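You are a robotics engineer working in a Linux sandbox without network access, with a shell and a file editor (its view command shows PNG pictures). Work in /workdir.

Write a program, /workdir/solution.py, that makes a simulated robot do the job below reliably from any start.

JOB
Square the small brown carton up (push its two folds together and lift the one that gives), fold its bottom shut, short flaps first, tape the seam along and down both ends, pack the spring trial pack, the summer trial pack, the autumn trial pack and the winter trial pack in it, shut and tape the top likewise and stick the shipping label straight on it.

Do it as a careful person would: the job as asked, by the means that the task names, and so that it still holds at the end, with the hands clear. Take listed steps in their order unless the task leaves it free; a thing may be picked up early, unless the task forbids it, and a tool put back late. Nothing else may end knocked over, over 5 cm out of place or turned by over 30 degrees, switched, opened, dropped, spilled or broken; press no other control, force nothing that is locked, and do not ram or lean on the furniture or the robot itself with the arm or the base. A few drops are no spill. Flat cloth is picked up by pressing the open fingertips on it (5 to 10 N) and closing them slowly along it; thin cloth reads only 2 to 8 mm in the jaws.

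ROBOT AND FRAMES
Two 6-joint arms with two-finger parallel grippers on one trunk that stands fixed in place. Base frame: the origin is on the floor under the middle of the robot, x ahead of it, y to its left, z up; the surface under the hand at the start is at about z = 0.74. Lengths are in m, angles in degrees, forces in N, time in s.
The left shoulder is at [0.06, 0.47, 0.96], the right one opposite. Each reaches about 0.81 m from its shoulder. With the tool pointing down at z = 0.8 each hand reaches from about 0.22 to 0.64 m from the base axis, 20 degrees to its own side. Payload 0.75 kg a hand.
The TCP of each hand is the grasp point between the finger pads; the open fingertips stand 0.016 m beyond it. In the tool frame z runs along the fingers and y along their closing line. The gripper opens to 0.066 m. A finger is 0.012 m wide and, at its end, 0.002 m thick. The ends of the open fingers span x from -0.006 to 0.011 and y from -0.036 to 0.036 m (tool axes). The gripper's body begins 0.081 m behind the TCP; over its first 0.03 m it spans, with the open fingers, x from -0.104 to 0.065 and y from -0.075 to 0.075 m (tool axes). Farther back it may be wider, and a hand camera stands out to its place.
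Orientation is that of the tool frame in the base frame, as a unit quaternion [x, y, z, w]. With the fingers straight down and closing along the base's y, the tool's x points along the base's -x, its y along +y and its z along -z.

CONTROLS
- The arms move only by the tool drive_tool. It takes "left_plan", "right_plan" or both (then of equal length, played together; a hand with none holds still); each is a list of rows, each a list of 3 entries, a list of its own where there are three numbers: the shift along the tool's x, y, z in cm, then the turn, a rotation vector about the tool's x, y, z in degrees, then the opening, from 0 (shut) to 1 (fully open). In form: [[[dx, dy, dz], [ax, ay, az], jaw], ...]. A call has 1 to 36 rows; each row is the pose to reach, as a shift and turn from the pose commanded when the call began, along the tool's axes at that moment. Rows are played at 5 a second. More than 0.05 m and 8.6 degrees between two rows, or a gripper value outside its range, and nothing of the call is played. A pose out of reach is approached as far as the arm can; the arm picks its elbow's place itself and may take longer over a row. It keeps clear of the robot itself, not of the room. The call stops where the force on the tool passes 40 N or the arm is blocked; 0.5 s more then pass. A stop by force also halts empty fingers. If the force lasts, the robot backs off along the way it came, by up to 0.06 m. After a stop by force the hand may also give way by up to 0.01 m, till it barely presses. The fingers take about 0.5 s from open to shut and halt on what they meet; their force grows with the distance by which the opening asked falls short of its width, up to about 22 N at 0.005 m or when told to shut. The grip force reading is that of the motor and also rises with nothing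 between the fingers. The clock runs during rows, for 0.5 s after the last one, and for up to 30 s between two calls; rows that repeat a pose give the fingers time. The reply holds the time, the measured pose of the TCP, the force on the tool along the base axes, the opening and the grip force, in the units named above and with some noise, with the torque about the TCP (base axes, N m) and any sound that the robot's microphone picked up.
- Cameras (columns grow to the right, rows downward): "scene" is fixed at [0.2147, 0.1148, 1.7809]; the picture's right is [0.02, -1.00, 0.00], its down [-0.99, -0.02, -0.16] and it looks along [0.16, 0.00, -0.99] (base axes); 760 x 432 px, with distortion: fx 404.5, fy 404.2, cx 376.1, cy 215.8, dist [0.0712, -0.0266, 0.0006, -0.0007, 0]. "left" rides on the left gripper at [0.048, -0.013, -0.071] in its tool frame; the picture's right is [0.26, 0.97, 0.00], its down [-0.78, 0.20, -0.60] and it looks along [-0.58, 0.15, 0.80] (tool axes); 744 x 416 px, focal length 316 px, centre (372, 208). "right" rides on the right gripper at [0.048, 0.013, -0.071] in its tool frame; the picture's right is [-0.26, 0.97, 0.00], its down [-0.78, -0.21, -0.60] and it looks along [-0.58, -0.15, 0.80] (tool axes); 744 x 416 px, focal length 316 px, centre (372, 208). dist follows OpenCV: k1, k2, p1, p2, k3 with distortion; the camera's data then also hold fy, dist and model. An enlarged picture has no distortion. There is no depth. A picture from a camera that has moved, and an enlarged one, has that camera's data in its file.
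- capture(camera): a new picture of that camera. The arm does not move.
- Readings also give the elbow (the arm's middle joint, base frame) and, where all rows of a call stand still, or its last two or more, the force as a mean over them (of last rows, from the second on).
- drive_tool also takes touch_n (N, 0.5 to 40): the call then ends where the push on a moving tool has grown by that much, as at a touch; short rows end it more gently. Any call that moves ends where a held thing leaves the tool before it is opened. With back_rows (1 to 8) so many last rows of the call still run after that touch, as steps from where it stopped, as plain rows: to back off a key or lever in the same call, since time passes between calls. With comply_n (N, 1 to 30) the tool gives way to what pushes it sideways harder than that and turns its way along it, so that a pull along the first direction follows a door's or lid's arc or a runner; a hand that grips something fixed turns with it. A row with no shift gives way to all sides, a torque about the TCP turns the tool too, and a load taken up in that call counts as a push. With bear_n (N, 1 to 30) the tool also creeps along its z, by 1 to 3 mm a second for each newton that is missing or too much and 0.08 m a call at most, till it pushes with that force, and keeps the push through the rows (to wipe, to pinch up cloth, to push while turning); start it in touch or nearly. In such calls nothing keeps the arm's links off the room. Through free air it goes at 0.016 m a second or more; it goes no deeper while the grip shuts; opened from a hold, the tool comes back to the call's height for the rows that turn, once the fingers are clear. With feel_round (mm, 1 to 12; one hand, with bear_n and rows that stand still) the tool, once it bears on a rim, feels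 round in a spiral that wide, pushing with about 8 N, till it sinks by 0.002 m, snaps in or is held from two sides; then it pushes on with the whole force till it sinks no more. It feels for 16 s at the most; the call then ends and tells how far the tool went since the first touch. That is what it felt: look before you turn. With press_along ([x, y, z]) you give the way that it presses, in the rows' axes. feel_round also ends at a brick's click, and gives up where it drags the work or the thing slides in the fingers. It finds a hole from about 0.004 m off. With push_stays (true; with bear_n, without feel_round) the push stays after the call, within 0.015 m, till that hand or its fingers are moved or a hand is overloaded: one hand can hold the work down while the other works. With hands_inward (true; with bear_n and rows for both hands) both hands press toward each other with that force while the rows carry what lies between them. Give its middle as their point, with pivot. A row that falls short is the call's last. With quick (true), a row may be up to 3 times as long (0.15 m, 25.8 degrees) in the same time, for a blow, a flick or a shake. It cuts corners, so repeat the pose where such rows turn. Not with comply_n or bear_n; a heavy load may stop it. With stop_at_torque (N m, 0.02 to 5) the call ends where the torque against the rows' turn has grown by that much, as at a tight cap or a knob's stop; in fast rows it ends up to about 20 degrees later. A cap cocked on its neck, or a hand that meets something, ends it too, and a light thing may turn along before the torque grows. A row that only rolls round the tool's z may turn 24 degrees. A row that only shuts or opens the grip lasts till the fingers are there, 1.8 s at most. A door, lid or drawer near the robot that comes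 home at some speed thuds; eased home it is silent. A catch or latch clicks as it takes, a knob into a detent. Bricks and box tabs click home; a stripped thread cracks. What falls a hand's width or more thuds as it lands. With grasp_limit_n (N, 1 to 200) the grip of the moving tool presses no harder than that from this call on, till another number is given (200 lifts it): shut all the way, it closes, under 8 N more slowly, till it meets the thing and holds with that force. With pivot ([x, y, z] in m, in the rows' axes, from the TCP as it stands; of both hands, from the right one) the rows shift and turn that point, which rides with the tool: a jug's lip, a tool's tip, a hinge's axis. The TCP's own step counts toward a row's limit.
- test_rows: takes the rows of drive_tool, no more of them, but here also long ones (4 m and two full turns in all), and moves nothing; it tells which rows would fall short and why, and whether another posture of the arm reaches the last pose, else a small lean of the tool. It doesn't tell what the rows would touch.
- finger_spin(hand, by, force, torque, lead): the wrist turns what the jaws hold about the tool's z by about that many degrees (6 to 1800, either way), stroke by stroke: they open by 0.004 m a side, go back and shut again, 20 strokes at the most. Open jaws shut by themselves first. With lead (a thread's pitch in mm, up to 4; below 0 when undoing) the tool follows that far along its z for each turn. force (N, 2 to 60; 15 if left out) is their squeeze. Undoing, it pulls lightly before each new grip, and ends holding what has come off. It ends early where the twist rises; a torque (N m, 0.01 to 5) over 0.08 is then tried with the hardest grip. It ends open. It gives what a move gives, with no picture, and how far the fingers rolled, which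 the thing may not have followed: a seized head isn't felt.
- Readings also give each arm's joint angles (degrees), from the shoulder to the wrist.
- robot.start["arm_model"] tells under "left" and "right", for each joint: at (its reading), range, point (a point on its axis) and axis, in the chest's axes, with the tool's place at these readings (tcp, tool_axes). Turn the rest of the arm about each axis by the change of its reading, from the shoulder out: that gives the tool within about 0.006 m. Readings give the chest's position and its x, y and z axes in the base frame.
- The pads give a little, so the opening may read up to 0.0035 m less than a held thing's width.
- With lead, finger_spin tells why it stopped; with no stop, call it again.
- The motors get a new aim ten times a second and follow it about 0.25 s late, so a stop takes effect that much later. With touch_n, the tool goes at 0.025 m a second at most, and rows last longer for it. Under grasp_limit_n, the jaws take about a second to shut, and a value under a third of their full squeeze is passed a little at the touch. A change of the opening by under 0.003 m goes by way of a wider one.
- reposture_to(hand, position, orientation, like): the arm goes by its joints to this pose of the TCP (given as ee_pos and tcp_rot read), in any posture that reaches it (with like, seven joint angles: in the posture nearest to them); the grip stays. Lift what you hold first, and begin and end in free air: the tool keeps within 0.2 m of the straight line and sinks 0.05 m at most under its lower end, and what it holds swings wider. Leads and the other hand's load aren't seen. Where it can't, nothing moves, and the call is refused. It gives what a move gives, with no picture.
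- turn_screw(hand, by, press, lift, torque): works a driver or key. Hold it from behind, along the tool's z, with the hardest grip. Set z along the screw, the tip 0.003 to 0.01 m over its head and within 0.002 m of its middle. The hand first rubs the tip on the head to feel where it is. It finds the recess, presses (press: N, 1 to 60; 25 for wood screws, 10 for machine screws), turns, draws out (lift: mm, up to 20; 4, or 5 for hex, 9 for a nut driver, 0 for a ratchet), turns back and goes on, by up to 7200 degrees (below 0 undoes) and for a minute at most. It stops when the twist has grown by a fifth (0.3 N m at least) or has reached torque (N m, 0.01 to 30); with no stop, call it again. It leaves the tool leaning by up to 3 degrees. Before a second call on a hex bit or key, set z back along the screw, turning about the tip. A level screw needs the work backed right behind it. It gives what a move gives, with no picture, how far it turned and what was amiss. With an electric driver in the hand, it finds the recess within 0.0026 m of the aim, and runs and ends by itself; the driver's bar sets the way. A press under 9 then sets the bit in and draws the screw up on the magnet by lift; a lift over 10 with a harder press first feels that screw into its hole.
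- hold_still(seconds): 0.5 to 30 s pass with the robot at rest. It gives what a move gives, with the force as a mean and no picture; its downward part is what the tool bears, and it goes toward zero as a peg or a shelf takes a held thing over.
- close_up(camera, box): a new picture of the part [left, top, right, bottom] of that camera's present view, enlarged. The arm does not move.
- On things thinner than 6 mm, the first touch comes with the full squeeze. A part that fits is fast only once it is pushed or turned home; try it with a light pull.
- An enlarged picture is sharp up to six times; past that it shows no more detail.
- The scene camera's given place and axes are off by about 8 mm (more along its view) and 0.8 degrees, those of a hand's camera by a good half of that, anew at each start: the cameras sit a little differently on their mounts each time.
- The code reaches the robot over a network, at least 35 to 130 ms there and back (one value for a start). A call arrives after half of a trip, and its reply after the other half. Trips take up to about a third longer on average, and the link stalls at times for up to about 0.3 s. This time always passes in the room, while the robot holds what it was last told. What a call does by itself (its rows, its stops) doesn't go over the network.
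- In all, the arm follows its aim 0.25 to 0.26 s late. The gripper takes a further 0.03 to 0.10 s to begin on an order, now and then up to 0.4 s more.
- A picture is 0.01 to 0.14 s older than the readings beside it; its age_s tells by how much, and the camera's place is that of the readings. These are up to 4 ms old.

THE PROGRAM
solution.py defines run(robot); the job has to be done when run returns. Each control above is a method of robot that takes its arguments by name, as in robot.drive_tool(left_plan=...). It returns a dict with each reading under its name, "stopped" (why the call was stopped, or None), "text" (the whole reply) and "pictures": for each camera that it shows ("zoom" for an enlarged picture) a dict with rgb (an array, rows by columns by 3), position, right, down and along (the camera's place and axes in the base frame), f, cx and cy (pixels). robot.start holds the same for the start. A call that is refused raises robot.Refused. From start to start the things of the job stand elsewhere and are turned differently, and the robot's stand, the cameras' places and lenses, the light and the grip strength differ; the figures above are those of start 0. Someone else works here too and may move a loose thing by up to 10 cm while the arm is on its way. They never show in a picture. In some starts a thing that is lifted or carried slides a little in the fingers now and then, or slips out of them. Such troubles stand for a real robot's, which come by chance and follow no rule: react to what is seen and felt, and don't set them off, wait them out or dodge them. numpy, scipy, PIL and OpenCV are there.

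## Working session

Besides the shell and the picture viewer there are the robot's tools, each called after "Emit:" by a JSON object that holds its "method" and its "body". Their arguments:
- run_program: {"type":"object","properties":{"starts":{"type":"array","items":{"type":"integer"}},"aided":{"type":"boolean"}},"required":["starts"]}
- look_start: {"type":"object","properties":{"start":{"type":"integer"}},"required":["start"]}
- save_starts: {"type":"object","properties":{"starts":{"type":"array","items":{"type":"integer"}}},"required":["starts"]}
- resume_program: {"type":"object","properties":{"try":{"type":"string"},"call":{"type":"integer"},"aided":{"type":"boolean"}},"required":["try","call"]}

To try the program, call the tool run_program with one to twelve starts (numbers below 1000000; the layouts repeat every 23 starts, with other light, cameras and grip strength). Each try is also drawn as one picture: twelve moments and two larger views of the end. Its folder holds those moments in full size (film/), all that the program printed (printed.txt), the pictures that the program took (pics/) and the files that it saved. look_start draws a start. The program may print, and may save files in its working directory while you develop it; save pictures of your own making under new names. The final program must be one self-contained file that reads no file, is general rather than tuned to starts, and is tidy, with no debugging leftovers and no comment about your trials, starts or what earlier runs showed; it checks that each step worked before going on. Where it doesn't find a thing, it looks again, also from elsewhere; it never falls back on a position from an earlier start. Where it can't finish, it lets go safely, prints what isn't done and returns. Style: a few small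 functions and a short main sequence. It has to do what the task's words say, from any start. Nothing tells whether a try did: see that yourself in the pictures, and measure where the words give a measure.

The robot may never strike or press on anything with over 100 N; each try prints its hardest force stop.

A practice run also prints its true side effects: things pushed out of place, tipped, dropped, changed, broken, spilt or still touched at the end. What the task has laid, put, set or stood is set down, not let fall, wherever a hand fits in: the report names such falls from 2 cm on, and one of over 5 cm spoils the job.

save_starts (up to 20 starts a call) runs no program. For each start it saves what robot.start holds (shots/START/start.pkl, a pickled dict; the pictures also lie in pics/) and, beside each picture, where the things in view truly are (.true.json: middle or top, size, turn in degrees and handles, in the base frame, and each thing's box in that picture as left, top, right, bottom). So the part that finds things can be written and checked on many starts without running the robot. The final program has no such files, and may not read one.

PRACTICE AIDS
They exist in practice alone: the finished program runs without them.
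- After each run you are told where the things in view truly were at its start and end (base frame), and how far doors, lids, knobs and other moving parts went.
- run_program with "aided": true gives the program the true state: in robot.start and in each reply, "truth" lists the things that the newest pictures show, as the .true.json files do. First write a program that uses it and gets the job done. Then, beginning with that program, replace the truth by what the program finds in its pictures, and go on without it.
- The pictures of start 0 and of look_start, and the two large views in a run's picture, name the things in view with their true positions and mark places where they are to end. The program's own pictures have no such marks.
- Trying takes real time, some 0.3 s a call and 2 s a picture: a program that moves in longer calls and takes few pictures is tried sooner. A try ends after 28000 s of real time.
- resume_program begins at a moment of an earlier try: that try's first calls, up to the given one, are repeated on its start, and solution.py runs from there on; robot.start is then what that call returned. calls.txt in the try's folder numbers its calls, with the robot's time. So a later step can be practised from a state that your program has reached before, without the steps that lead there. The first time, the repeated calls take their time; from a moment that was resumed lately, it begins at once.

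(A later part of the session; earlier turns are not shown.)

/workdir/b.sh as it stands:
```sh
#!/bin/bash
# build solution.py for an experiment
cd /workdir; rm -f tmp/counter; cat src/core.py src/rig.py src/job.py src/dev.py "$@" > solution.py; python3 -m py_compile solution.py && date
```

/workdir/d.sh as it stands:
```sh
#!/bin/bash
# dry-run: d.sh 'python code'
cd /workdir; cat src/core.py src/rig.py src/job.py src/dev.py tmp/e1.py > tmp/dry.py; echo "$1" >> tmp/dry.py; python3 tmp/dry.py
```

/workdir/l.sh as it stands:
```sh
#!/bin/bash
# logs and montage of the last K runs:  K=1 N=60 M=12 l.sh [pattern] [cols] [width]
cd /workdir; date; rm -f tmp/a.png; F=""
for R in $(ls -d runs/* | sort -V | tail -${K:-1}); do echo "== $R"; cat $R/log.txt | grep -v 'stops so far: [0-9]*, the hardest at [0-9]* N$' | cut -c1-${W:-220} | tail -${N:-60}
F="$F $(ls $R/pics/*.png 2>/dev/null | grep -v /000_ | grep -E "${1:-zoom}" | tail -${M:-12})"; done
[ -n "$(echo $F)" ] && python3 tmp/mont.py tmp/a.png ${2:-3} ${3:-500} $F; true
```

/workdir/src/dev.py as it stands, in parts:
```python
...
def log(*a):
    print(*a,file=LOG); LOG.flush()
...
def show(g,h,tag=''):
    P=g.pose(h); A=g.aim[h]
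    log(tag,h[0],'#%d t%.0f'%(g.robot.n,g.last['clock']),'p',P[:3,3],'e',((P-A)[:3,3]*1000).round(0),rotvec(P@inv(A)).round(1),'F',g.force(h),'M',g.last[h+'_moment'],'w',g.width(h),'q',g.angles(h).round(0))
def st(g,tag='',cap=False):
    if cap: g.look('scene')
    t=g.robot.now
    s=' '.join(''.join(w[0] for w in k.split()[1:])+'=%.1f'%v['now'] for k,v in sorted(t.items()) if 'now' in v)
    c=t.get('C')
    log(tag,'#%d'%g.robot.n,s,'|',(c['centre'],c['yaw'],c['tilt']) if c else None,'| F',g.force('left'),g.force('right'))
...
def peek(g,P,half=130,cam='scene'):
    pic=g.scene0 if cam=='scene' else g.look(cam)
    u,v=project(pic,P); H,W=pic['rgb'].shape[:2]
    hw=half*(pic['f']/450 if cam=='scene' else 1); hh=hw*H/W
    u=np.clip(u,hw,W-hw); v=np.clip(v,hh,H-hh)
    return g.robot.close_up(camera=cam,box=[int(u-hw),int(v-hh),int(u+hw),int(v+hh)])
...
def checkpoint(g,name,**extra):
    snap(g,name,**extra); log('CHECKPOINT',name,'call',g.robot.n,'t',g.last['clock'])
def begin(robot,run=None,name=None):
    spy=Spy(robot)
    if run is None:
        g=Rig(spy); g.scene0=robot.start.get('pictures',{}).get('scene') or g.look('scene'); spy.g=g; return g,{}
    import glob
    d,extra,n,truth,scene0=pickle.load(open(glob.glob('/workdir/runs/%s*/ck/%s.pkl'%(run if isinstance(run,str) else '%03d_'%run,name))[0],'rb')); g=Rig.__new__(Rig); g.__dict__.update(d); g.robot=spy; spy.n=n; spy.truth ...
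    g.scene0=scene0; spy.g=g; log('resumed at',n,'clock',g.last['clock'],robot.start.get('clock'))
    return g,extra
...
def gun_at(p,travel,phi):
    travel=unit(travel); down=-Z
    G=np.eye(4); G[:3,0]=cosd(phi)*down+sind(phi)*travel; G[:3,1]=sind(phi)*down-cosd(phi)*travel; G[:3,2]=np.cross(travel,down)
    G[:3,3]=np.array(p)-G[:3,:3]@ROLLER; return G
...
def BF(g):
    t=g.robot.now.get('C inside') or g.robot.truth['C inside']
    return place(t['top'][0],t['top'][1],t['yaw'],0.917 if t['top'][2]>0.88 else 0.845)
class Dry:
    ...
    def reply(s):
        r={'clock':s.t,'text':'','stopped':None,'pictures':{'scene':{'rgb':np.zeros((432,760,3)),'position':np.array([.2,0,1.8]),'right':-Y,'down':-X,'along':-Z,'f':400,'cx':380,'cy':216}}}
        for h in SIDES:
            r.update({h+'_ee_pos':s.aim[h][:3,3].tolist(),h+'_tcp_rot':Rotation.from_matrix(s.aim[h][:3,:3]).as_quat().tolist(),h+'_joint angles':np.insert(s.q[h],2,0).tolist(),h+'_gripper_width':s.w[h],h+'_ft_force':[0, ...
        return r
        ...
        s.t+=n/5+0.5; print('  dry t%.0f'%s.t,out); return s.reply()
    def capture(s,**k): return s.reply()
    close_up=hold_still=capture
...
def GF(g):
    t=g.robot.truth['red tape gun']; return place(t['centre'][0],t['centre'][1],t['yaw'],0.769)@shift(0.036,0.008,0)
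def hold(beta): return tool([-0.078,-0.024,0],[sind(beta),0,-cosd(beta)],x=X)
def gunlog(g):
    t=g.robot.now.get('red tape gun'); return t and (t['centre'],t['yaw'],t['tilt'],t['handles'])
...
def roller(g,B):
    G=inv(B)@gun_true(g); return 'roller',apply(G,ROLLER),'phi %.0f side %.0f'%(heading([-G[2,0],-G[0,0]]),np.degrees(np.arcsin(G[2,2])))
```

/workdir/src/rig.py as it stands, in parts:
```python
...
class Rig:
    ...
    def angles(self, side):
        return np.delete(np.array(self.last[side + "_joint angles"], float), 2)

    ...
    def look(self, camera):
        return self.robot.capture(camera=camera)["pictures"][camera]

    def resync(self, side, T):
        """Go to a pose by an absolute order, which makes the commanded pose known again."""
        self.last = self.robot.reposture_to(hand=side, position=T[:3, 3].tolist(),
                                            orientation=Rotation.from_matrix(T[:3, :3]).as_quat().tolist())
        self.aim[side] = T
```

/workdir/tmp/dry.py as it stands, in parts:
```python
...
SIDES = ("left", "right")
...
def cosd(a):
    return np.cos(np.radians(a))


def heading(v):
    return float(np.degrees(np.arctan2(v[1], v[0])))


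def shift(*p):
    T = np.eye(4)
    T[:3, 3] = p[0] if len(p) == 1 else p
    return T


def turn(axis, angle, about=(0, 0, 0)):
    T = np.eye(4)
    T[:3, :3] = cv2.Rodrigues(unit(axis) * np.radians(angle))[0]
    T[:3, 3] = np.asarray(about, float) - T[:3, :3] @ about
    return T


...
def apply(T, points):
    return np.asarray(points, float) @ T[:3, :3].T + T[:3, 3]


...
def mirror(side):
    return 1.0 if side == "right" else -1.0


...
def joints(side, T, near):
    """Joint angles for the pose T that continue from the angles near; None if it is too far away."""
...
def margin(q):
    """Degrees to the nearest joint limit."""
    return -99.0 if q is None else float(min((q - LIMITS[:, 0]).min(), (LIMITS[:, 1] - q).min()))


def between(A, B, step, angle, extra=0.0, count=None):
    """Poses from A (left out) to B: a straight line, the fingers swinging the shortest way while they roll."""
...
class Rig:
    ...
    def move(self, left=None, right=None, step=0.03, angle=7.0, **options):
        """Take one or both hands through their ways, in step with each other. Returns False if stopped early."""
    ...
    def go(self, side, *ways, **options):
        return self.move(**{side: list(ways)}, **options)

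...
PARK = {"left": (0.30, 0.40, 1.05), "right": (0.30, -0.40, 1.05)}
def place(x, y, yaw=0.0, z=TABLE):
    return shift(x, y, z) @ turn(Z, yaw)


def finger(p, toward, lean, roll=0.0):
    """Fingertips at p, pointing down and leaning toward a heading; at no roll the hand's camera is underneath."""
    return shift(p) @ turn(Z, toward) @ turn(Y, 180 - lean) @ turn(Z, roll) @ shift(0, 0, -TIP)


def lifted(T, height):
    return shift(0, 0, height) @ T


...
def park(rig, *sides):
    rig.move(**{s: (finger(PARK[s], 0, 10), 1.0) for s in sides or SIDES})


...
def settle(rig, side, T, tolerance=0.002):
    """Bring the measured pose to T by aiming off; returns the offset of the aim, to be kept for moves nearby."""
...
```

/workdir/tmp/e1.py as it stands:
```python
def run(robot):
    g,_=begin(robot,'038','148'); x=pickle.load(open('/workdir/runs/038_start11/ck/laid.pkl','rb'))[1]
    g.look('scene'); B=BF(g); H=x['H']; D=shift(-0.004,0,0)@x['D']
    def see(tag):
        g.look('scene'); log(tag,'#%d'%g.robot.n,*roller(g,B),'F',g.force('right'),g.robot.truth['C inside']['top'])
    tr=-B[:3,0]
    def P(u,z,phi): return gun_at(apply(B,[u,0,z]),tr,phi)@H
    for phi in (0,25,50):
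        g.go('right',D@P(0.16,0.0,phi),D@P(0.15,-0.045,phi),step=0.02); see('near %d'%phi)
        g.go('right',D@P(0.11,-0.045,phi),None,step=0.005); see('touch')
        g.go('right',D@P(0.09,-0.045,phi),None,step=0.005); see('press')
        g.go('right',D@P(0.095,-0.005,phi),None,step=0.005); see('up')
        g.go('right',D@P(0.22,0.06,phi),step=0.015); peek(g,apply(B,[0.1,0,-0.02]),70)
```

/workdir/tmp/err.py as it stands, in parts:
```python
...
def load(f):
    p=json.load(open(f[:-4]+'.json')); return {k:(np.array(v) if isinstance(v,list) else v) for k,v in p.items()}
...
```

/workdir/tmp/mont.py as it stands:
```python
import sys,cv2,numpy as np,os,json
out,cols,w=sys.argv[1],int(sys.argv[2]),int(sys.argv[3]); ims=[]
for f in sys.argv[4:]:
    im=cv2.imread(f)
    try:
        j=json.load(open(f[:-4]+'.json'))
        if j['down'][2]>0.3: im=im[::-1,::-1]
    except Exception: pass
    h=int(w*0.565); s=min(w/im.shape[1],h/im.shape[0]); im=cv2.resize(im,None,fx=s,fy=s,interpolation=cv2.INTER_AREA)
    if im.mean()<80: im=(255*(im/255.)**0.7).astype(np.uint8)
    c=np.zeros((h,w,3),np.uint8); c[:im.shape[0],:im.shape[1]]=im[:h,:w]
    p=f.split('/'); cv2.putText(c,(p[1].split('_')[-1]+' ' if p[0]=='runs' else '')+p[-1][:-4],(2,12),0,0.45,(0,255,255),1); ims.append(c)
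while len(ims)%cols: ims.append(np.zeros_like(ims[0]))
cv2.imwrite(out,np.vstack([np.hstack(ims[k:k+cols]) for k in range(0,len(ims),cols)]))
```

```bash
cd /workdir; cat > tmp/tape.py <<'E'
def pinch(B, side, inset, lean=40, roll=0, swing=0, depth=0.05):
    s = mirror(side)
    return B @ shift(0, 0, -depth) @ turn(X, -swing) @ finger([s * (0.1135 - inset), 0, 0], 90 + 90 * s, lean, roll)
def both(g, f, *ways, **o):
    return g.move(**{s: [f(s, *w) for w in ways] for s in SIDES}, **o)
def carry(g, B, goal, see, lift=0.015):
    f = lambda s, T, inset, up=0: (lifted(pinch(T, s, inset), up), 1.0)
    both(g, f, (B, -0.05, 0.14), (B, -0.025)); see('near')
    both(g, f, (B, 0.018), step=0.008); see('pinched')
    both(g, f, (B, 0.018, lift), *[(T, 0.018, lift) for T in between(B, goal, 1, 10)], (goal, 0.018), step=0.012, angle=5); see('there')
    both(g, f, (goal, 0.0), (goal, -0.025), step=0.008); both(g, f, (goal, -0.04, 0.14))
def take_gun(g,G,see):
    T=G@hold(42)
    g.go('right',(lifted(T,0.14),1.0),lifted(T,0.05)); settle(g,'right',lifted(T,0.05))
    g.go('right',lifted(g.aim['right'],-0.05),step=0.012); g.go('right',0.0); see('gripped')
    g.go('right',lifted(T,0.06),step=0.01); g.go('right',lifted(T,0.25),step=0.02); see('lifted')
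def put_gun(g,G,H,see):
    T=G@H
    g.go('right',lifted(T,0.25),step=0.02,angle=6); g.go('right',lifted(T,0.05),step=0.02); see('low')
    g.go('right',lifted(T,-0.005),step=0.008); see('down'); g.go('right',1.0); g.go('right',lifted(T,0.14),step=0.015); see('put')
def astride(B,z,u=-0.075): return B@finger([u,0,z],0,36)
def aside(B,z,u=0.0): return B@finger([u,0.052,z],-70,35)
def gun_pose(B,H,u,z,phi): return gun_at(apply(B,[u,0,z]),-B[:3,0],phi)@H
TAPE=place(0.35,-0.10,-30,0.917)
def flipway(s,B,t,way,inset=0.018):
    """B at the middle of the walls; t from 0 to 180"""
    lean=90-45*cosd(t)
    return B@turn(X,way*t)@finger([mirror(s)*(0.1135-inset),0,0],90+90*mirror(s),lean,0)
E
cat tmp/tape.py > tmp/e1.py; ./d.sh "
see=lambda *a:print(*a)
g=dry(); B=place(0.332,-0.017,-88,0.917); carry(g,B,TAPE,see); park(g)
G=place(0.46,-0.49,0,0.769); take_gun(g,G,see); H=hold(45); B=TAPE
P=lambda u,z,phi: gun_pose(B,H,u,z,phi)
g.go('right',P(0.2,0.05,0),angle=6)
g.go('left',astride(B,0.12),astride(B,-0.02))
g.go('right',P(0.15,-0.055,0),P(0.09,-0.055,0),P(0.09,0,0),P(0.11,0.02,0),P(0.1,-0.01,0),P(0.01,-0.01,0))
g.go('left',astride(B,0.05),(aside(B,0.05),0.0),aside(B,-0.02))
g.go('right',P(-0.1,-0.01,-10)); g.go('right',P(-0.13,0.01,-55)); g.go('right',P(-0.09,-0.06,-55)); g.go('right',P(-0.15,-0.06,-55),P(-0.15,0.1,-40)); g.go('right',P(0,0.1,0))
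put_gun(g,G,H,see); park(g)
for way in (1,-1):
    g=dry(); M=place(0.36,-0.02,-90,0.91); print('way',way)
    for t in range(0,181,30): g.move(**{s:flipway(s,M,t,way) for s in SIDES})
"
```

```text
  dry t4  l m45 f8 e99 [ 39.  12. 122.  62.  34. -99.] r m45 f9 e99 [  32.   11.  123.   60.   40. -106.]
near
  dry t6  l m54 f1 e99 [ 44.  16. 115.  59.  31. -92.] r m55 f1 e99 [  38.   15.  118.   59.   37. -100.]
pinched
  dry t10  l m39 f22 e90 [ 79.  31.  90. -48.  41.  82.] r m21 f5 e56 [  27.   49.   57.   33.   98. -125.]
there
  dry t12  l m40 f1 e92 [ 83.  26.  98. -51.  41.  89.] r m14 f2 e43 [  24.   56.   43.   32.  105. -125.]
  LIMIT right -99.0 [ 0.4918 -0.1819  1.0193] [  23.   56.   32.   34.  114. -119.]
  dry t14  l m47 f4 e88 [ 85.  14.  88. -38.  59.  70.] r m-99 f7 e32 [  23.   56.   32.   34.  114. -119.]
  LIMIT right -99.0 [ 0.2972 -0.4     1.0658] [ 19. -27. 116.  -3.  82.  19.]
  dry t19  l m44 f5 e91 [ 19. -27. 116.  -3.  82.  19.] r m-99 f18 e27 [ 19. -27. 116.  -3.  82.  19.]
  dry t26  r m17 f53 e99 [-13.   7. 154. 158.  24.  11.]
  dry t27  r m10 f3 e99 [-13.  22. 153. 165.  37.   2.]
  dry t28  r m10 f0 e99 [-13.  22. 153. 165.  37.   2.]
gripped
  dry t29  r m11 f3 e99 [-13.   4. 154. 155.  21.  14.]
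  dry t32  r m18 f35 e99 [-13. -29. 135.  16.  34. 157.]
lifted
  dry t36  r m22 f5 e99 [  8. -10. 105.  20.  50.  57.]
  dry t41  r m52 f5 e59 [ 17.  18.  59.  31.  70. -45.]
  dry t45  l m39 f7 e63 [ 76.  31.  81. -36.  47.  66.]
  dry t49  r m55 f10 e69 [ 41.  -3.  99.  20.  43. -29.]
  dry t53  l m31 f12 e58 [ 50.  39.  66.  32.  55. -64.]
  dry t54  r m75 f10 e99 [ 70.  -6. 101. -21.  42.  16.]
  dry t56  r m48 f13 e85 [104.  20.  85. -68.  78.  38.]
  dry t58  r m50 f5 e90 [100.  20.  99. -73.  70.  50.]
  dry t60  r m43 f5 e68 [ 99.  12.  68. -54.  80.  22.]
  dry t62  r m51 f9 e73 [ 43.  -2.  76.  14.  63. -19.]
  dry t67  r m63 f5 e79 [ 22. -26. 115.   6.  50.  83.]
  dry t71  r m22 f5 e99 [-14. -30. 138.  19.  30. 153.]
  dry t74  r m15 f30 e99 [-14.   8. 156. 160.  29.   8.]
low
  dry t76  r m9 f2 e99 [-14.  25. 154. 166.  44.   0.]
down
  dry t77  r m9 f0 e99 [-14.  25. 154. 166.  44.   0.]
  dry t79  r m10 f25 e99 [-14. -16. 151.  89.  10.  81.]
put
  dry t85  l m34 f4 e70 [ 19. -27. 116.  -3.  82.  19.] r m27 f24 e99 [ 19. -27. 116.  -3.  82.  19.]
way 1
  dry t3  l m47 f12 e99 [ 39.  16. 109.  59.  40. -93.] r m47 f12 e99 [ 34.  12. 115.  60.  42. -99.]
  dry t5  l m6 f21 e99 [  44.   11.  125.  117.   22. -169.] r m6 f18 e99 [  39.    7.  131.  114.   26. -169.]
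  dry t10  l m11 f6 e99 [ 42.  15. 130. 137.  38. -24.] r m11 f6 e99 [ 36.  12. 135. 131.  42. -23.]
  dry t15  l m31 f7 e99 [ 40.  21. 132. 144.  56. 134.] r m37 f7 e99 [ 34.  19. 137. 138.  60. 134.]
  dry t17  l m36 f5 e99 [ 31.  33. 120. 118.  77. 113.] r m38 f5 e99 [ 25.  32. 124. 113.  80. 112.]
  dry t19  l m36 f5 e99 [ 28.  34. 104.  88.  77. 105.] r m38 f5 e99 [ 23.  32. 108.  85.  80. 102.]
  dry t20  l m38 f5 e99 [32. 27. 99. 66. 65. 99.] r m40 f5 e99 [ 27.  24. 104.  65.  67.  96.]
  dry t22  l m46 f5 e99 [ 39.  16. 109.  59.  40.  87.] r m49 f5 e99 [ 34.  12. 115.  60.  42.  81.]
way -1
  dry t3  l m47 f12 e99 [ 39.  16. 109.  59.  40. -93.] r m47 f12 e99 [ 34.  12. 115.  60.  42. -99.]
  dry t5  l m43 f5 e99 [ 32.  27.  99.  66.  65. -81.] r m46 f5 e99 [ 27.  24. 104.  65.  67. -84.]
  dry t6  l m36 f5 e99 [ 28.  34. 104.  88.  77. -75.] r m38 f5 e99 [ 23.  32. 108.  85.  80. -78.]
  dry t8  l m36 f5 e99 [ 31.  33. 120. 118.  77. -67.] r m38 f5 e99 [ 25.  32. 124. 113.  80. -68.]
  dry t10  l m31 f5 e99 [ 40.  21. 132. 144.  56. -46.] r m37 f5 e99 [ 34.  19. 137. 138.  60. -46.]
  dry t11  l m33 f17 e99 [ 44.  11. 125. 117.  22.  11.] r m39 f15 e99 [ 39.   7. 131. 114.  26.  11.]
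  dry t13  l m54 f21 e99 [ 39.  16. 109.  59.  40.  87.] r m50 f18 e99 [ 34.  12. 115.  60.  42.  81.]
```

```bash
cd /workdir; cat > tmp/guns.py <<'E'
import json,glob
def guns():
    out={}
    for s in sorted(int(d.split('/')[1]) for d in glob.glob('shots/*')):
        for cam in ('scene','right'):
            for t in json.load(open(f'shots/{s}/pics/000_{cam}.true.json'))['things']:
                if 'gun' in t['name']: out[s]=place(t['centre'][0],t['centre'][1],t['yaw'],0.769)@shift(0.036,0.008,0)
    return out
for s,G in guns().items():
    o='%2d %s %4.0f'%(s,G[:2,3].round(2),heading(G[:3,0]))
    for beta in (42,):
      for near in ([0,0,90,0,-30,170],[0,0,90,150,30,0]):
        T=G@hold(beta); q=joints('right',T,np.array(near,float)); q1=q; 
        for h in np.arange(0,0.101,0.005): q1=joints('right',lifted(T,h),q1)
        o+=' | %s -> %s'%(q.round(0),q1[3:].round(0))
    print(o)
E
./d.sh "$(cat tmp/guns.py)"
```

```text
(no output)
```

```bash
cd /workdir; cat tmp/lay.py; grep -l "gun" shots/*/pics/*.true.json | head; grep -h "tape gun" runs/001*/printed.txt runs/001*/calls.txt | head -3; ls runs/ | head -20; python3 -c "
import pickle; d=pickle.load(open('shots/0/start.pkl','rb')); print(d.keys()); print(d['text'][:1500])"
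```

```text
import json,glob,numpy as np
for s in range(23):
    T={}
    for f in glob.glob('shots/%d/pics/*.true.json'%s)+glob.glob('shots/%d/pics/*.true.json'%(s+23)):
        for t in json.load(open(f))['things']: T[t['name']]=t
    p=[(n[:2],*np.round(T[n+' trial pack']['centre'][:2],2),int(T[n+' trial pack']['yaw'])%180) for n in('spring','summer','autumn','winter') if n+' trial pack' in T]
    c=T.get('small brown carton inside'); g=T.get('red tape gun'); f=T.get('label feeder')
    print(s,' '.join('%s(%.2f,%.2f,%d)'%q for q in p),'| C',c and (*np.round(c['top'][:2],2).tolist(),c['yaw']),'G',g and (*np.round(g['centre'][:2],2).tolist(),g['yaw']),'F',f and np.round(f['centre'][:2],2))
002_start1
004_start5
005_start5
006_start5
007_start4
008_start20
009_start20
010_start20
011_start20
012_start20
013_start9
014_start9
015_start9
016_start9
017_start32
017_start55
017_start78
017_start9
018_start11
018_start8
dict_keys(['stopped', 'text', 'clock', 'left_ee_pos', 'left_tcp_rot', 'left_ft_force', 'left_moment', 'left_gripper_width', 'left_finger_force', 'left_joint angles', 'left_elbow', 'right_ee_pos', 'right_tcp_rot', 'right_ft_force', 'right_moment', 'right_gripper_width', 'right_finger_force', 'right_joint angles', 'right_elbow', 'chest position', 'chest axes', 'pictures', 'arm_model'])
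clock: 0.0
left_ee_pos: [0.4067, 0.3984, 1.0573]
left_tcp_rot: [0.0, 1.0, 0.0, -0.007]
left_ft_force: [-1.5, -0.2, 1.0]
left_moment: [-0.01, -0.03, 0.03]
left_gripper_width: 0.0661
left_finger_force: 0.0
left_joint angles: [11.6, -0.5, 0.0, 91.2, 0.1, 90.1, 11.5]
left_elbow: [0.1154, 0.4589, 1.2645]
right_ee_pos: [0.3494, -0.0454, 0.9817]
right_tcp_rot: [-0.004, 1.0, -0.006, -0.005]
right_ft_force: [-0.5, 0.6, -0.6]
right_moment: [0.0, 0.02, 0.04]
right_gripper_width: 0.0661
right_finger_force: 0.1
right_joint angles: [55.7, 34.0, 0.0, 54.8, 0.1, 92.2, 55.3]
right_elbow: [0.1814, -0.2903, 1.176]
chest position: [0.0, -0.0001, 0.96]
chest axes: [[1.0, 0.0, 0.0], [0.0, 1.0, 0.0], [0.0, 0.0, 1.0]]grep: runs/001*/printed.txt: No such file or directory
grep: runs/001*/calls.txt: No such file or directory
```

```bash
cd /workdir; cat shots/*/pics/*.true.json | grep -o '"name": "[^"]*"' | sort | uniq -c; grep -h "red tape gun'," runs/*/log.txt | cut -c1-250 | head; F=""; for s in 0 1 2 3 4 5 6 7 8 9 10 12 13 14 15 16 17 18 19 20; do F="$F shots/$s/pics/000_scene.png"; done; python3 tmp/mont.py tmp/a.png 4 480 $F
```

```text
     87 "name": "autumn trial pack"
     81 "name": "label feeder"
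      6 "name": "leaflet"
     87 "name": "shipping label"
     87 "name": "small brown carton back bottom flap"
     78 "name": "small brown carton back top flap"
     87 "name": "small brown carton back wall"
     87 "name": "small brown carton front bottom flap"
     87 "name": "small brown carton front top flap"
     87 "name": "small brown carton inside"
     87 "name": "small brown carton left bottom flap"
     87 "name": "small brown carton left top flap"
     87 "name": "small brown carton left wall"
      6 "name": "small brown carton right bottom flap"
      9 "name": "small brown carton right wall"
     51 "name": "small brown carton"
     87 "name": "spring trial pack"
     87 "name": "summer trial pack"
     87 "name": "winter trial pack"
{'name': 'red tape gun', 'centre': [0.441, -0.319, 0.946], 'size': [0.307, 0.125, 0.058], 'yaw': -80.0, 'tilt': 89, 'foot_top_z': [0.78, 1.112], 'handles': [[0.431, -0.265, 1.024]]} [0.406, -0.104, 0.742] ['spring trial pack', 'summer trial pack', 'a
{'name': 'red tape gun', 'centre': [0.442, -0.318, 0.91], 'size': [0.307, 0.125, 0.058], 'yaw': -78.0, 'tilt': 90, 'foot_top_z': [0.744, 1.076], 'handles': [[0.431, -0.265, 0.988]]} [0.406, -0.104, 0.746] ['spring trial pack', 'summer trial pack', 'a
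{'name': 'red tape gun', 'centre': [0.435, -0.256, 0.911], 'size': [0.307, 0.125, 0.058], 'yaw': -77.0, 'tilt': 90, 'foot_top_z': [0.746, 1.077], 'handles': [[0.422, -0.2, 0.987]]} [0.406, -0.104, 0.746] ['spring trial pack', 'summer trial pack', 'au
{'name': 'red tape gun', 'centre': [0.431, -0.231, 0.912], 'size': [0.307, 0.125, 0.058], 'yaw': -77.0, 'tilt': 90, 'foot_top_z': [0.747, 1.078], 'handles': [[0.418, -0.175, 0.988]]} [0.406, -0.104, 0.746] ['spring trial pack', 'summer trial pack', '
{'name': 'red tape gun', 'centre': [0.424, -0.27, 0.869], 'size': [0.307, 0.125, 0.058], 'yaw': 106.0, 'tilt': 87, 'foot_top_z': [0.703, 1.036], 'handles': [[0.433, -0.295, 0.961]]} [0.406, -0.104, 0.742] ['spring trial pack', 'summer trial pack', 'a
{'name': 'red tape gun', 'centre': [0.424, -0.276, 0.867], 'size': [0.307, 0.125, 0.058], 'yaw': 106.0, 'tilt': 87, 'foot_top_z': [0.701, 1.033], 'handles': [[0.433, -0.303, 0.957]]} [0.406, -0.104, 0.742] ['spring trial pack', 'summer trial pack', '
{'name': 'red tape gun', 'centre': [0.423, -0.277, 0.866], 'size': [0.307, 0.125, 0.058], 'yaw': 105.0, 'tilt': 87, 'foot_top_z': [0.699, 1.032], 'handles': [[0.433, -0.305, 0.956]]} [0.406, -0.104, 0.742] ['spring trial pack', 'summer trial pack', '
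{'name': 'red tape gun', 'centre': [0.424, -0.277, 0.866], 'size': [0.307, 0.125, 0.058], 'yaw': 105.0, 'tilt': 87, 'foot_top_z': [0.7, 1.032], 'handles': [[0.433, -0.305, 0.956]]} [0.406, -0.104, 0.742] ['spring trial pack', 'summer trial pack', 'au
{'name': 'red tape gun', 'centre': [0.422, -0.279, 0.866], 'size': [0.307, 0.125, 0.058], 'yaw': 106.0, 'tilt': 86, 'foot_top_z': [0.7, 1.032], 'handles': [[0.432, -0.307, 0.956]]} [0.406, -0.104, 0.742] ['spring trial pack', 'summer trial pack', 'au
{'name': 'red tape gun', 'centre': [0.418, -0.505, 0.769], 'size': [0.307, 0.125, 0.058], 'yaw': 16.0, 'tilt': 0, 'foot_top_z': [0.74, 0.798], 'handles': [[0.332, -0.547, 0.769]]}
```

View /workdir/tmp/a.png

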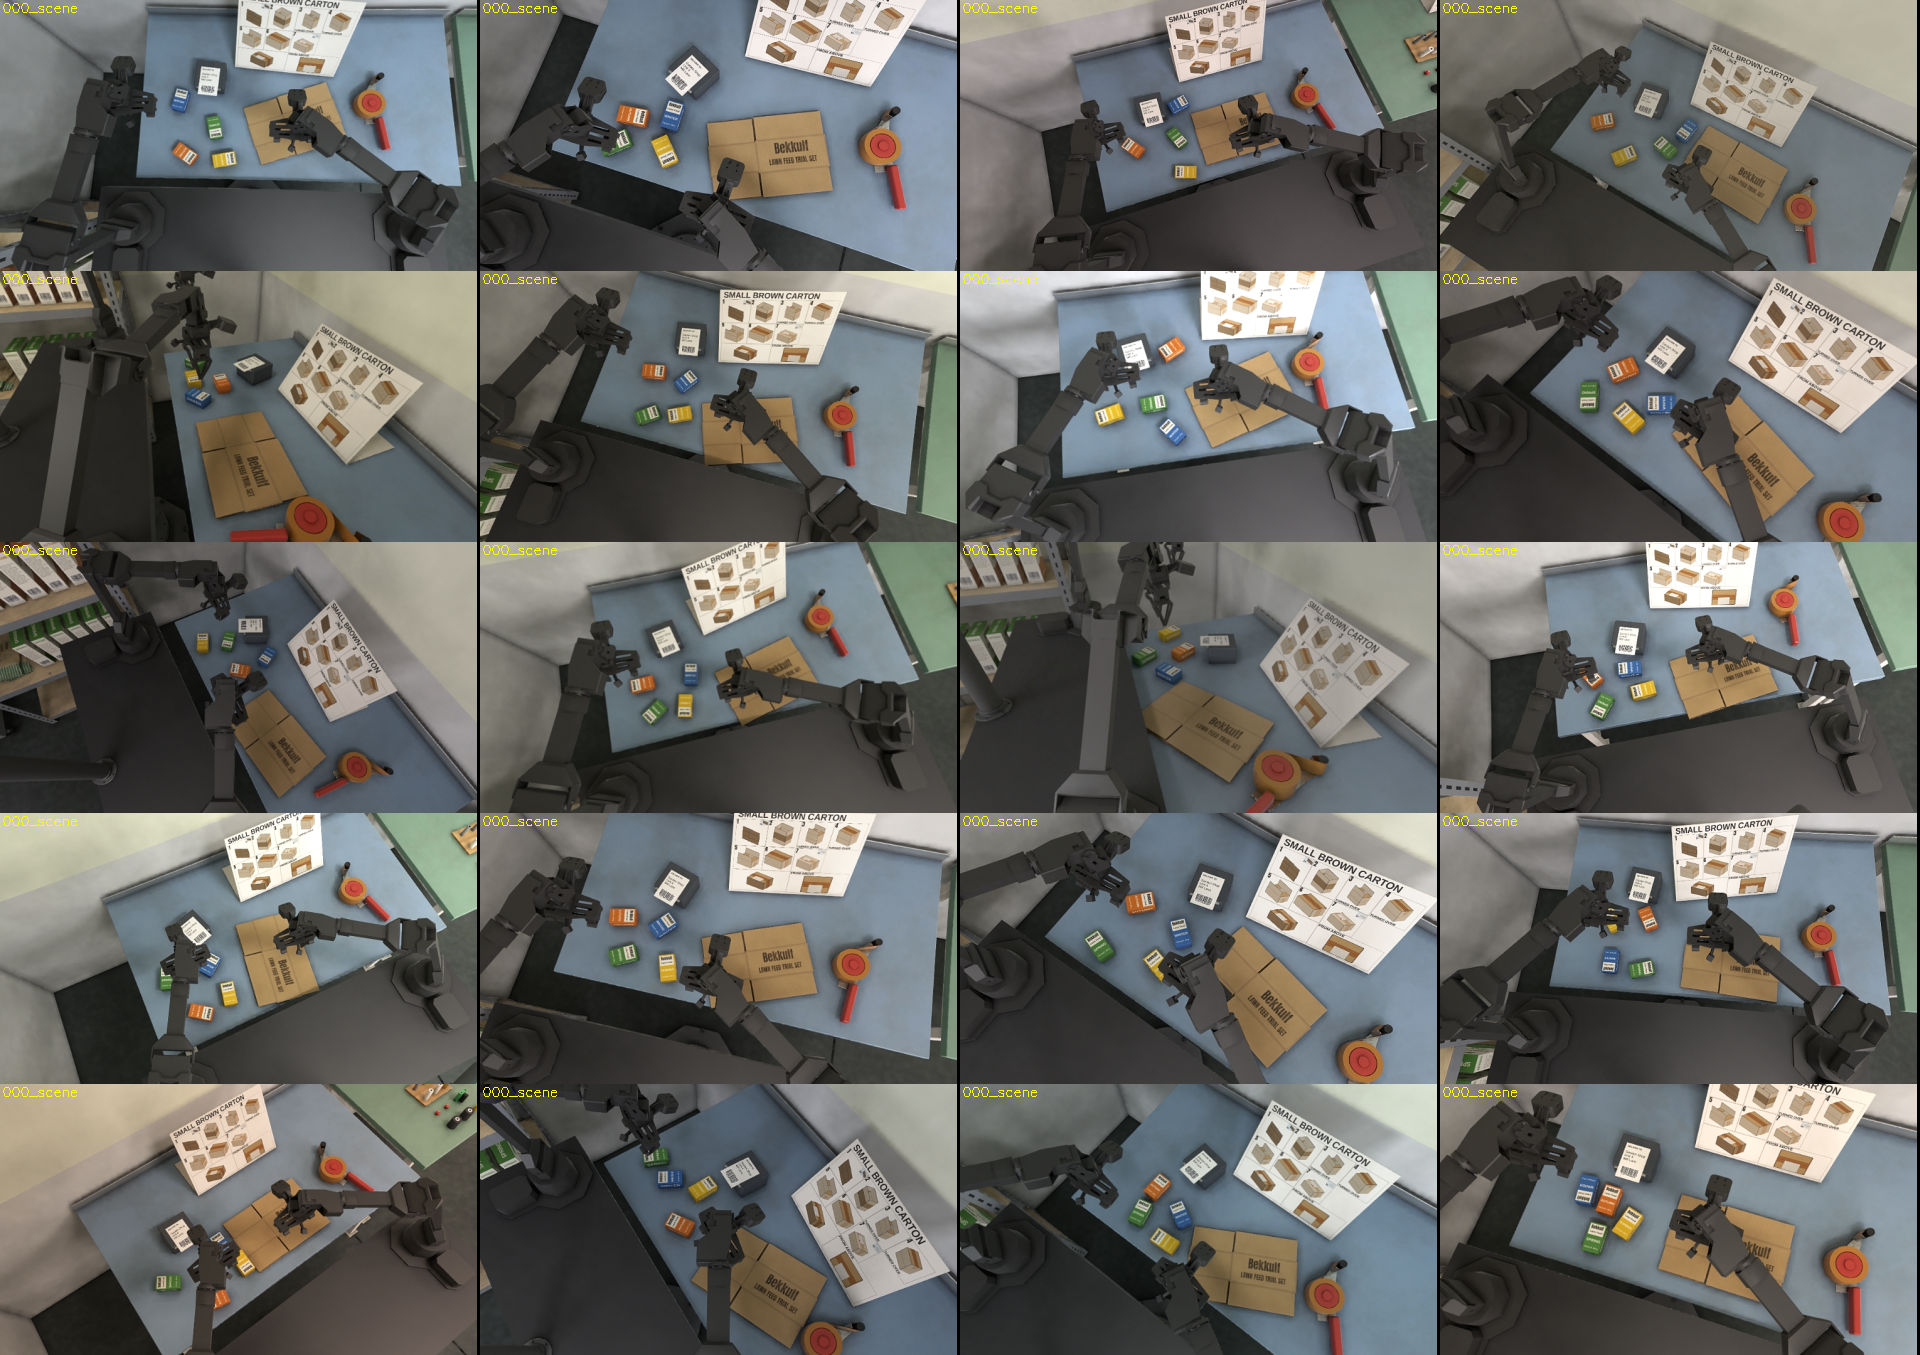

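```bash
cd /workdir; python3 - <<'E'
s=open('src/rig.py').read()
a=s.index('    def resync(')
s=s[:a]+'''    def repose(self, side, T, q):
        """Go to a pose by the joints, ending in the posture nearest to the joint angles q."""
        self.last = self.robot.reposture_to(hand=side, position=T[:3, 3].tolist(), like=np.insert(q, 2, 0).tolist(),
                                            orientation=Rotation.from_matrix(T[:3, :3]).as_quat().tolist())
        self.aim[side] = T
'''
open('src/rig.py','w').write(s)
s=open('src/dev.py').read()
s=s.replace("    def capture(s,**k): return s.reply()","""    def reposture_to(s,hand,position,orientation,like):
        T=shift(position); T[:3,:3]=Rotation.from_quat(orientation).as_matrix(); s.aim[hand]=T; s.q[hand]=joints(hand,T,np.delete(like,2)); print('  repose',hand,s.q[hand].round(0)); return s.reply()
    def capture(s,**k): return s.reply()""")
open('src/dev.py','w').write(s)
E
cat > tmp/tape.py <<'E'
EASY=np.array([0,0,90,0,60,0.0])
def pinch(B, side, inset, lean=36, swing=15, depth=0.05):
    s = mirror(side)
    return B @ shift(0, 0, -depth) @ turn(X, swing) @ finger([s * (0.1135 - inset), 0, 0], 90 + 90 * s, lean)
def both(g, f, *ways, **o):
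    return g.move(**{s: [f(s, *w) for w in ways] for s in SIDES}, **o)
def carry(g, B, goal, see, lift=0.015):
    f = lambda s, T, inset, up=0: (lifted(pinch(T, s, inset), up), 1.0)
    both(g, f, (B, -0.04, 0.14), (B, -0.025)); see('near')
    both(g, f, (B, 0.018), step=0.008); see('pinched')
    both(g, f, (B, 0.018, lift), *[(T, 0.018, lift) for T in between(B, goal, 1, 10)], (goal, 0.018), step=0.012, angle=5); see('there')
    both(g, f, (goal, 0.0), (goal, -0.025), step=0.008); both(g, f, (goal, -0.025, 0.13))
def gun_grip(G):
    """The pose and posture that take the gun, turned a little where that keeps the wrist off its limits."""
    options=[]
    for by in range(-20,21,4):
        T=turn(Z,by,apply(G,[-0.078,-0.024,0]))@G@hold(42)
        for near in ([0,0,90,50,-30,130],[0,0,90,130,30,50]):
            q=[joints('right',T,np.array(near,float))]
            for h in (0.04,0.08,0.12): q.append(joints('right',lifted(T,h),q[-1]))
            if q[0][3]>0 and q[0][5]>-10: options.append((min(20,*[min(margin(p),abs(p[4])) for p in q])-0.4*abs(by),by,T,q[2]))
    return max(options,key=lambda o:o[0])[1:]
def take_gun(g,G,see):
    by,T,q=gun_grip(G); log('gun by',by,q.round(0))
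    g.go('right',1.0); g.repose('right',lifted(T,0.08),q); settle(g,'right',lifted(T,0.05))
    g.go('right',lifted(g.aim['right'],-0.05),step=0.012); g.go('right',0.0); see('gripped')
    g.go('right',lifted(T,0.06),step=0.01); g.go('right',lifted(T,0.2),step=0.02); see('lifted')
    return T,g.angles('right')
def put_gun(g,T,q,see):
    g.repose('right',lifted(T,0.2),q); g.go('right',lifted(T,0.04),step=0.02); see('low')
    g.go('right',lifted(T,-0.003),None,step=0.006); see('down'); g.go('right',1.0); g.go('right',lifted(T,0.12),step=0.015); see('put')
    P=finger(PARK['right'],0,10); g.repose('right',P,joints('right',P,EASY))
def astride(B,z,u=-0.07): return B@finger([u,0,z],0,36)
def aside(B,z,u=0.0): return B@finger([u,0.052,z],-70,35)
def gun_pose(B,H,u,z,phi): return gun_at(apply(B,[u,0,z]),-B[:3,0],phi)@H
TAPE=place(0.35,-0.10,-32,0.917)
def flipway(s,M,t,inset=0.018):
    """M at the middle of the walls; t from 0 to 180"""
    return M@turn(X,-t)@finger([mirror(s)*(0.1135-inset),0,0],90+90*mirror(s),90-50*cosd(t),0)
E
cat tmp/tape.py > tmp/e1.py; cat >> tmp/e1.py <<'E'
def run(robot):
    g,x=begin(robot,'033','both')
    def see(tag):
        peek(g,[0.36,-0.08,0.92],130); st(g,tag)
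    g.go('left',lifted(g.aim['left'],0.12),step=0.01); see('released'); park(g); g.look('scene')
    carry(g,BF(g),TAPE,see); park(g); see('turned'); checkpoint(g,'turned')
    B=BF(g); T,q=take_gun(g,GF(g),lambda t:(g.look('scene'),log(t,gunlog(g)),show(g,'right')))
    P=gun_pose(B,hold(45),0.17,0.03,0); g.repose('right',P,joints('right',P,EASY)); see('hanging'); show(g,'right'); log(*roller(g,B))
    checkpoint(g,'hanging',T=T,q=q)
    g.go('left',(astride(B,0.12),1.0),astride(B,0.06)); settle(g,'left',astride(B,0.06)); see('above')
    for z in (0.035,0.01,-0.01,-0.03):
        g.go('left',astride(B,z),step=0.006); see('press'); show(g,'left')
    checkpoint(g,'pressed',T=T,q=q)
E
./d.sh "
for x,y,yaw in ((.45,-.49,16),(.45,-.49,0),(.45,-.43,-13),(.63,-.45,0),(.63,-.45,-13),(.55,-.5,-5),(.55,-.43,10)):
    by,T,q=gun_grip(place(x,y,yaw,0.769)); print(by,q.round(0),joints('right',T,q).round(0))
g=dry(); carry(g,place(0.332,-0.017,-88,0.917),TAPE,print)
"; ./b.sh tmp/e1.py
```

```text
0 [-28.   2. 148.  96.  28.  48.] [-28.  23. 148. 128.  36.  11.]
12 [-22.  -1. 153. 110.  23.  42.] [-22.  22. 153. 143.  38.   5.]
-20 [ 29.   3. 147.  99. -37. 132.] [ 29.  23. 147.  73. -38. 166.]
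20 [ -8.  21. 116.  77.  19.  82.] [ -8.  34. 115. 113.  20.  45.]
-8 [ 10.  21. 116. 104. -21.  99.] [ 10.  34. 116.  71. -21. 134.]
20 [-16.  12. 133.  96.  20.  60.] [-16.  27. 133. 129.  27.  23.]
12 [ -9.  12. 132.  95.  20.  61.] [ -9.  28. 132. 128.  26.  24.]
  dry t4  l m46 f14 e99 [  46.    8.  127.   60.   16. -101.] r m46 f11 e99 [  38.    6.  130.   64.   23. -114.]
near
  dry t6  l m52 f3 e99 [ 51.  13. 120.  48.  15. -86.] r m49 f2 e99 [  44.   10.  124.   59.   20. -104.]
pinched
  dry t11  l m34 f29 e78 [ 81.  36.  79. -44.  57.  66.] r m32 f7 e76 [  25.   38.   77.   38.   79. -140.]
there
  dry t13  l m34 f1 e81 [ 85.  32.  88. -45.  57.  73.] r m28 f1 e68 [  21.   42.   68.   37.   84. -140.]
  dry t14  l m41 f3 e76 [ 85.  23.  76. -39.  72.  57.] r m25 f4 e53 [  21.   37.   53.   37.  101. -128.]
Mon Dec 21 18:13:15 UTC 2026
```

Emit:
{"method": "resume_program", "body": {"try": "033_start11", "call": 100, "aided": true}}

```text
start 11: the program ran to its end; ended at 225 s after 37 calls; force stops 0; side effects: trial carton back bottom is still touched; trial carton front bottom is still touched; tc gun is still touched; picture: runs/040_start11/film.png
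truly, at the start (base frame, m): small brown carton middle [0.387, -0.12, 0.742], turned -88.0 degrees; spring trial pack middle [0.31, 0.357, 0.76], turned -109.0 degrees; small brown carton inside top [0.343, -0.122, 0.818], turned -88.0 degrees; summer trial pack middle [0.29, 0.193, 0.76], turned 73.0 degrees; autumn trial pack middle [0.442, 0.344, 0.76], turned 149.0 degrees; winter trial pack middle [0.438, 0.142, 0.76], turned 128.0 degrees; shipping label middle [0.575, 0.172, 0.815], turned -97.0 degrees; small brown carton left wall middle [0.386, -0.085, 0.748], turned to 2.0 degrees (shut 90.0, open 0.0); small brown carton left bottom flap middle [0.301, -0.088, 0.748], turned to 0.0 degrees (shut 90.0, open 0.0); small brown carton front bottom flap middle [0.298, -0.123, 0.742], turned to 0.0 degrees (shut 90.0, open 0.0); small brown carton left top flap middle [0.471, -0.083, 0.748], turned to 0.0 degrees (shut 90.0, open 0.0); small brown carton front top flap middle [0.476, -0.118, 0.742], turned to 0.0 degrees (shut 90.0, open 0.0); small brown carton back wall middle [0.392, -0.27, 0.751], turned to 178.0 degrees (shut 90.0, open 0.0); small brown carton back bottom flap middle [0.303, -0.273, 0.751], turned to 0.0 degrees (shut 90.0, open 0.0); small brown carton back top flap middle [0.48, -0.267, 0.751], turned to 0.0 degrees (shut 90.0, open 0.0); label feeder middle [0.601, 0.168, 0.777], turned -97.0 degrees
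truly, at the end (base frame, m): small brown carton middle [0.298, -0.189, 0.866], turned -27.0 degrees; spring trial pack middle [0.31, 0.357, 0.76], turned -109.0 degrees; small brown carton inside top [0.333, -0.12, 0.911], turned -27.0 degrees; summer trial pack middle [0.571, 0.409, 0.76], turned 91.0 degrees; autumn trial pack middle [0.442, 0.344, 0.76], turned 149.0 degrees; winter trial pack middle [0.495, 0.117, 0.76], turned 107.0 degrees; shipping label middle [0.575, 0.172, 0.815], turned -97.0 degrees; small brown carton left bottom flap middle [0.268, -0.088, 0.913], turned to 90.0 degrees (shut 90.0, open 0.0); red tape gun middle [0.536, -0.22, 1.074], turned 96.0 degrees; small brown carton left wall middle [0.234, -0.07, 0.866], turned to 89.1 degrees (shut 90.0, open 0.0); small brown carton front bottom flap middle [0.315, -0.155, 0.923], turned to 80.8 degrees (shut 90.0, open 0.0); small brown carton back bottom flap middle [0.352, -0.087, 0.917], turned to 90.3 degrees (shut 90.0, open 0.0); small brown carton back wall middle [0.37, -0.053, 0.866], turned to 90.9 degrees (shut 90.0, open 0.0); small brown carton right bottom flap middle [0.4, -0.154, 0.913], turned to 90.0 degrees (shut 90.0, open 0.0); small brown carton front top flap middle [0.299, -0.186, 0.778], turned to 4.4 degrees (shut 90.0, open 0.0); small brown carton right wall middle [0.433, -0.172, 0.866], turned to 89.1 degrees (shut 90.0, open 0.0)
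truly, parts that move: small brown carton left wall turns from 90 (shut) to 0 (open) degrees: 2 at the start, 2 to 90.8 on the way, 89.1 at the end; small brown carton left bottom flap turns from 90 (shut) to 0 (open) degrees: 0 at the start, 0 to 90 on the way, 90 at the end; small brown carton front bottom flap turns from 90 (shut) to 0 (open) degrees: 0 at the start, 0 to 87.8 on the way, 80.8 at the end; small brown carton left top flap turns from 90 (shut) to 0 (open) degrees: 0 at the start, 0 to 0 on the way, 0 at the end; small brown carton front top flap turns from 90 (shut) to 0 (open) degrees: 0 at the start, 0 to 4.4 on the way, 4.4 at the end; small brown carton back wall turns from 90 (shut) to 0 (open) degrees: 178 at the start, 89.2 to 178 on the way, 90.9 at the end; small brown carton back bottom flap turns from 90 (shut) to 0 (open) degrees: 0 at the start, 0 to 90.3 on the way, 90.3 at the end; small brown carton back top flap turns from 90 (shut) to 0 (open) degrees: 0 at the start, -2.8 to 1 on the way, -2.8 at the end
```

```bash
cd /workdir; M=12 ./l.sh zoom 3 520
```

```text
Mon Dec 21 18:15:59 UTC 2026
== runs/040_start11
resumed at 100 clock 170.8 171.0
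released #102 bbf=49.5 bw=90.1 fbf=49.5 ftf=1.0 lbf=86.9 lw=89.9 rbf=86.9 rtf=-0.0 rw=89.9 | ([0.259, -0.015, 0.866], -86.0, 90) | F [ 0.2 -0.5 -2.3] [ 0.9  0.2 -1.9]
near #106 bbf=49.5 bw=90.1 fbf=49.5 ftf=1.0 lbf=86.9 lw=89.9 rbf=86.9 rtf=-0.0 rw=89.9 | ([0.259, -0.015, 0.866], -86.0, 90) | F [ 0.3 -0.3  0.6] [ 0.2 -0.4  2.5]
pinched #108 bbf=49.1 btf=0.6 bw=90.1 fbf=49.2 lbf=86.9 lw=89.9 rbf=86.9 rtf=-0.0 rw=89.9 | ([0.267, -0.018, 0.866], -84.0, 90) | F [-5.8 22.   2.1] [ -1.4 -20.7   1.8]
there #110 bbf=49.0 bw=90.1 fbf=49.1 ftf=0.7 lbf=86.9 lw=89.9 rbf=86.9 rtf=-0.0 rw=89.9 | ([0.302, -0.182, 0.866], -32.0, 90) | F [-8.   6.7  1.7] [ 4.9 -7.3  1.5]
turned #114 bbf=49.0 fbf=49.1 ftf=0.7 lbf=86.8 lw=89.9 rbf=86.9 rtf=-0.0 rw=89.9 | ([0.303, -0.178, 0.866], -30.0, 90) | F [ 0.6 -0.2 -2.7] [3.  0.6 1.7]
CHECKPOINT turned call 114 t 197.9
gun by 0 [-27.   2. 149.  97.  27.  47.]
gripped ([0.419, -0.498, 0.769], 11.0, 0, [[0.331, -0.533, 0.769]])
 r #121 t206 p [ 0.3794 -0.532   0.7684] e [-3.  0. -2.] [0.1 0.4 0. ] F [-3.8  1.5  3.7] M [-0.02, -0.23, -0.07] w 0.0224 q [-27.  23. 149. 129.  36.  10.]
lifted ([0.405, -0.496, 0.942], 18.0, 13, [[0.324, -0.541, 0.962]])
 r #124 t210 p [ 0.3765 -0.5319  0.9554] e [ -6.   0. -14.] [0.6 2.  0.1] F [ 1.1 -0.3 -7. ] M [-0.19, 0.1, -0.09] w 0.0215 q [-27. -19. 140.  48.  38. 104.]
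hanging #126 bbf=49.0 bw=90.1 fbf=49.1 lbf=86.8 rbf=86.9 rtf=-0.0 rw=89.9 | ([0.303, -0.178, 0.866], -30.0, 90) | F [ 1.2 -1.4 -0.3] [-3.7 -1.9 -6.8]
 r #126 t214 p [ 0.5186 -0.2163  1.1153] e [ -1.  -1. -16.] [-1.1  1.6 -0.3] F [-3.7 -1.9 -6.8] M [-0.01, -0.06, -0.08] w 0.0215 q [ 19.  11.  76.  31.  62. -47.]
roller [0.1676 0.0101 0.0151] phi 1 side -3
CHECKPOINT hanging call 126 t 214.2
above #129 bbf=49.0 bw=90.1 fbf=49.1 ftf=0.7 lbf=86.8 lw=89.9 rbf=86.9 rw=89.9 | ([0.303, -0.178, 0.866], -30.0, 90) | F [0.5 0.4 1.4] [-3.5 -1.4 -6.7]
press #131 bbf=51.0 btf=0.6 bw=90.1 fbf=50.2 lbf=87.0 lw=89.9 rbf=87.0 rw=89.9 | ([0.3, -0.184, 0.866], -27.0, 90) | F [ 0.2 -0.5  4.3] [-2.7 -0.7 -6.7]
 l #131 t221 p [ 0.2743 -0.0737  0.9731] e [ 2. -1.  8.] [-0.8 -1.6 -0.2] F [ 0.2 -0.5  4.3] M [0.12, 0.04, 0.04] w 0.066 q [ 77.  30.  72. -33.  56.  60.]
press #133 bbf=73.3 bw=90.1 fbf=64.3 ftf=0.4 lbf=88.6 lw=89.9 rbf=88.6 rw=89.9 | ([0.3, -0.184, 0.866], -27.0, 90) | F [ 0.1 -1.9  7.3] [-3.7 -0.9 -4.8]
 l #133 t222 p [ 0.273  -0.0786  0.9534] e [ 1. -6. 13.] [-1.6 -1.9 -0.5] F [ 0.1 -1.9  7.3] M [0.15, 0.02, 0.06] w 0.066 q [ 78.  31.  74. -35.  52.  63.]
press #135 bbf=89.6 btf=1.0 bw=90.2 fbf=80.2 ftf=0.3 lbf=89.7 lw=89.8 rbf=89.7 | ([0.3, -0.184, 0.866], -27.0, 90) | F [-1.4 -1.  11.5] [-3.7 -1.4 -4.8]
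 l #135 t224 p [ 0.2722 -0.0804  0.9398] e [-0. -8. 20.] [-2.3 -2.2 -0.4] F [-1.4 -1.  11.5] M [0.08, 0.07, 0.12] w 0.0653 q [ 78.  32.  75. -36.  50.  66.]
press #137 bbf=90.3 btf=-2.8 bw=90.9 fbf=80.8 ftf=4.4 lbf=90.0 lw=89.1 rbf=90.0 | ([0.298, -0.189, 0.866], -27.0, 90) | F [-3.7  2.3 25. ] [-2.9 -0.7 -5.3]
 l #137 t225 p [ 0.2706 -0.0858  0.9389] e [ -2. -14.  39.] [-3.6 -3.5 -2. ] F [-3.7  2.3 25. ] M [0.55, -0.16, 0.3] w 0.0658 q [ 78.  32.  76. -39.  47.  67.]
CHECKPOINT pressed call 137 t 225.3
```

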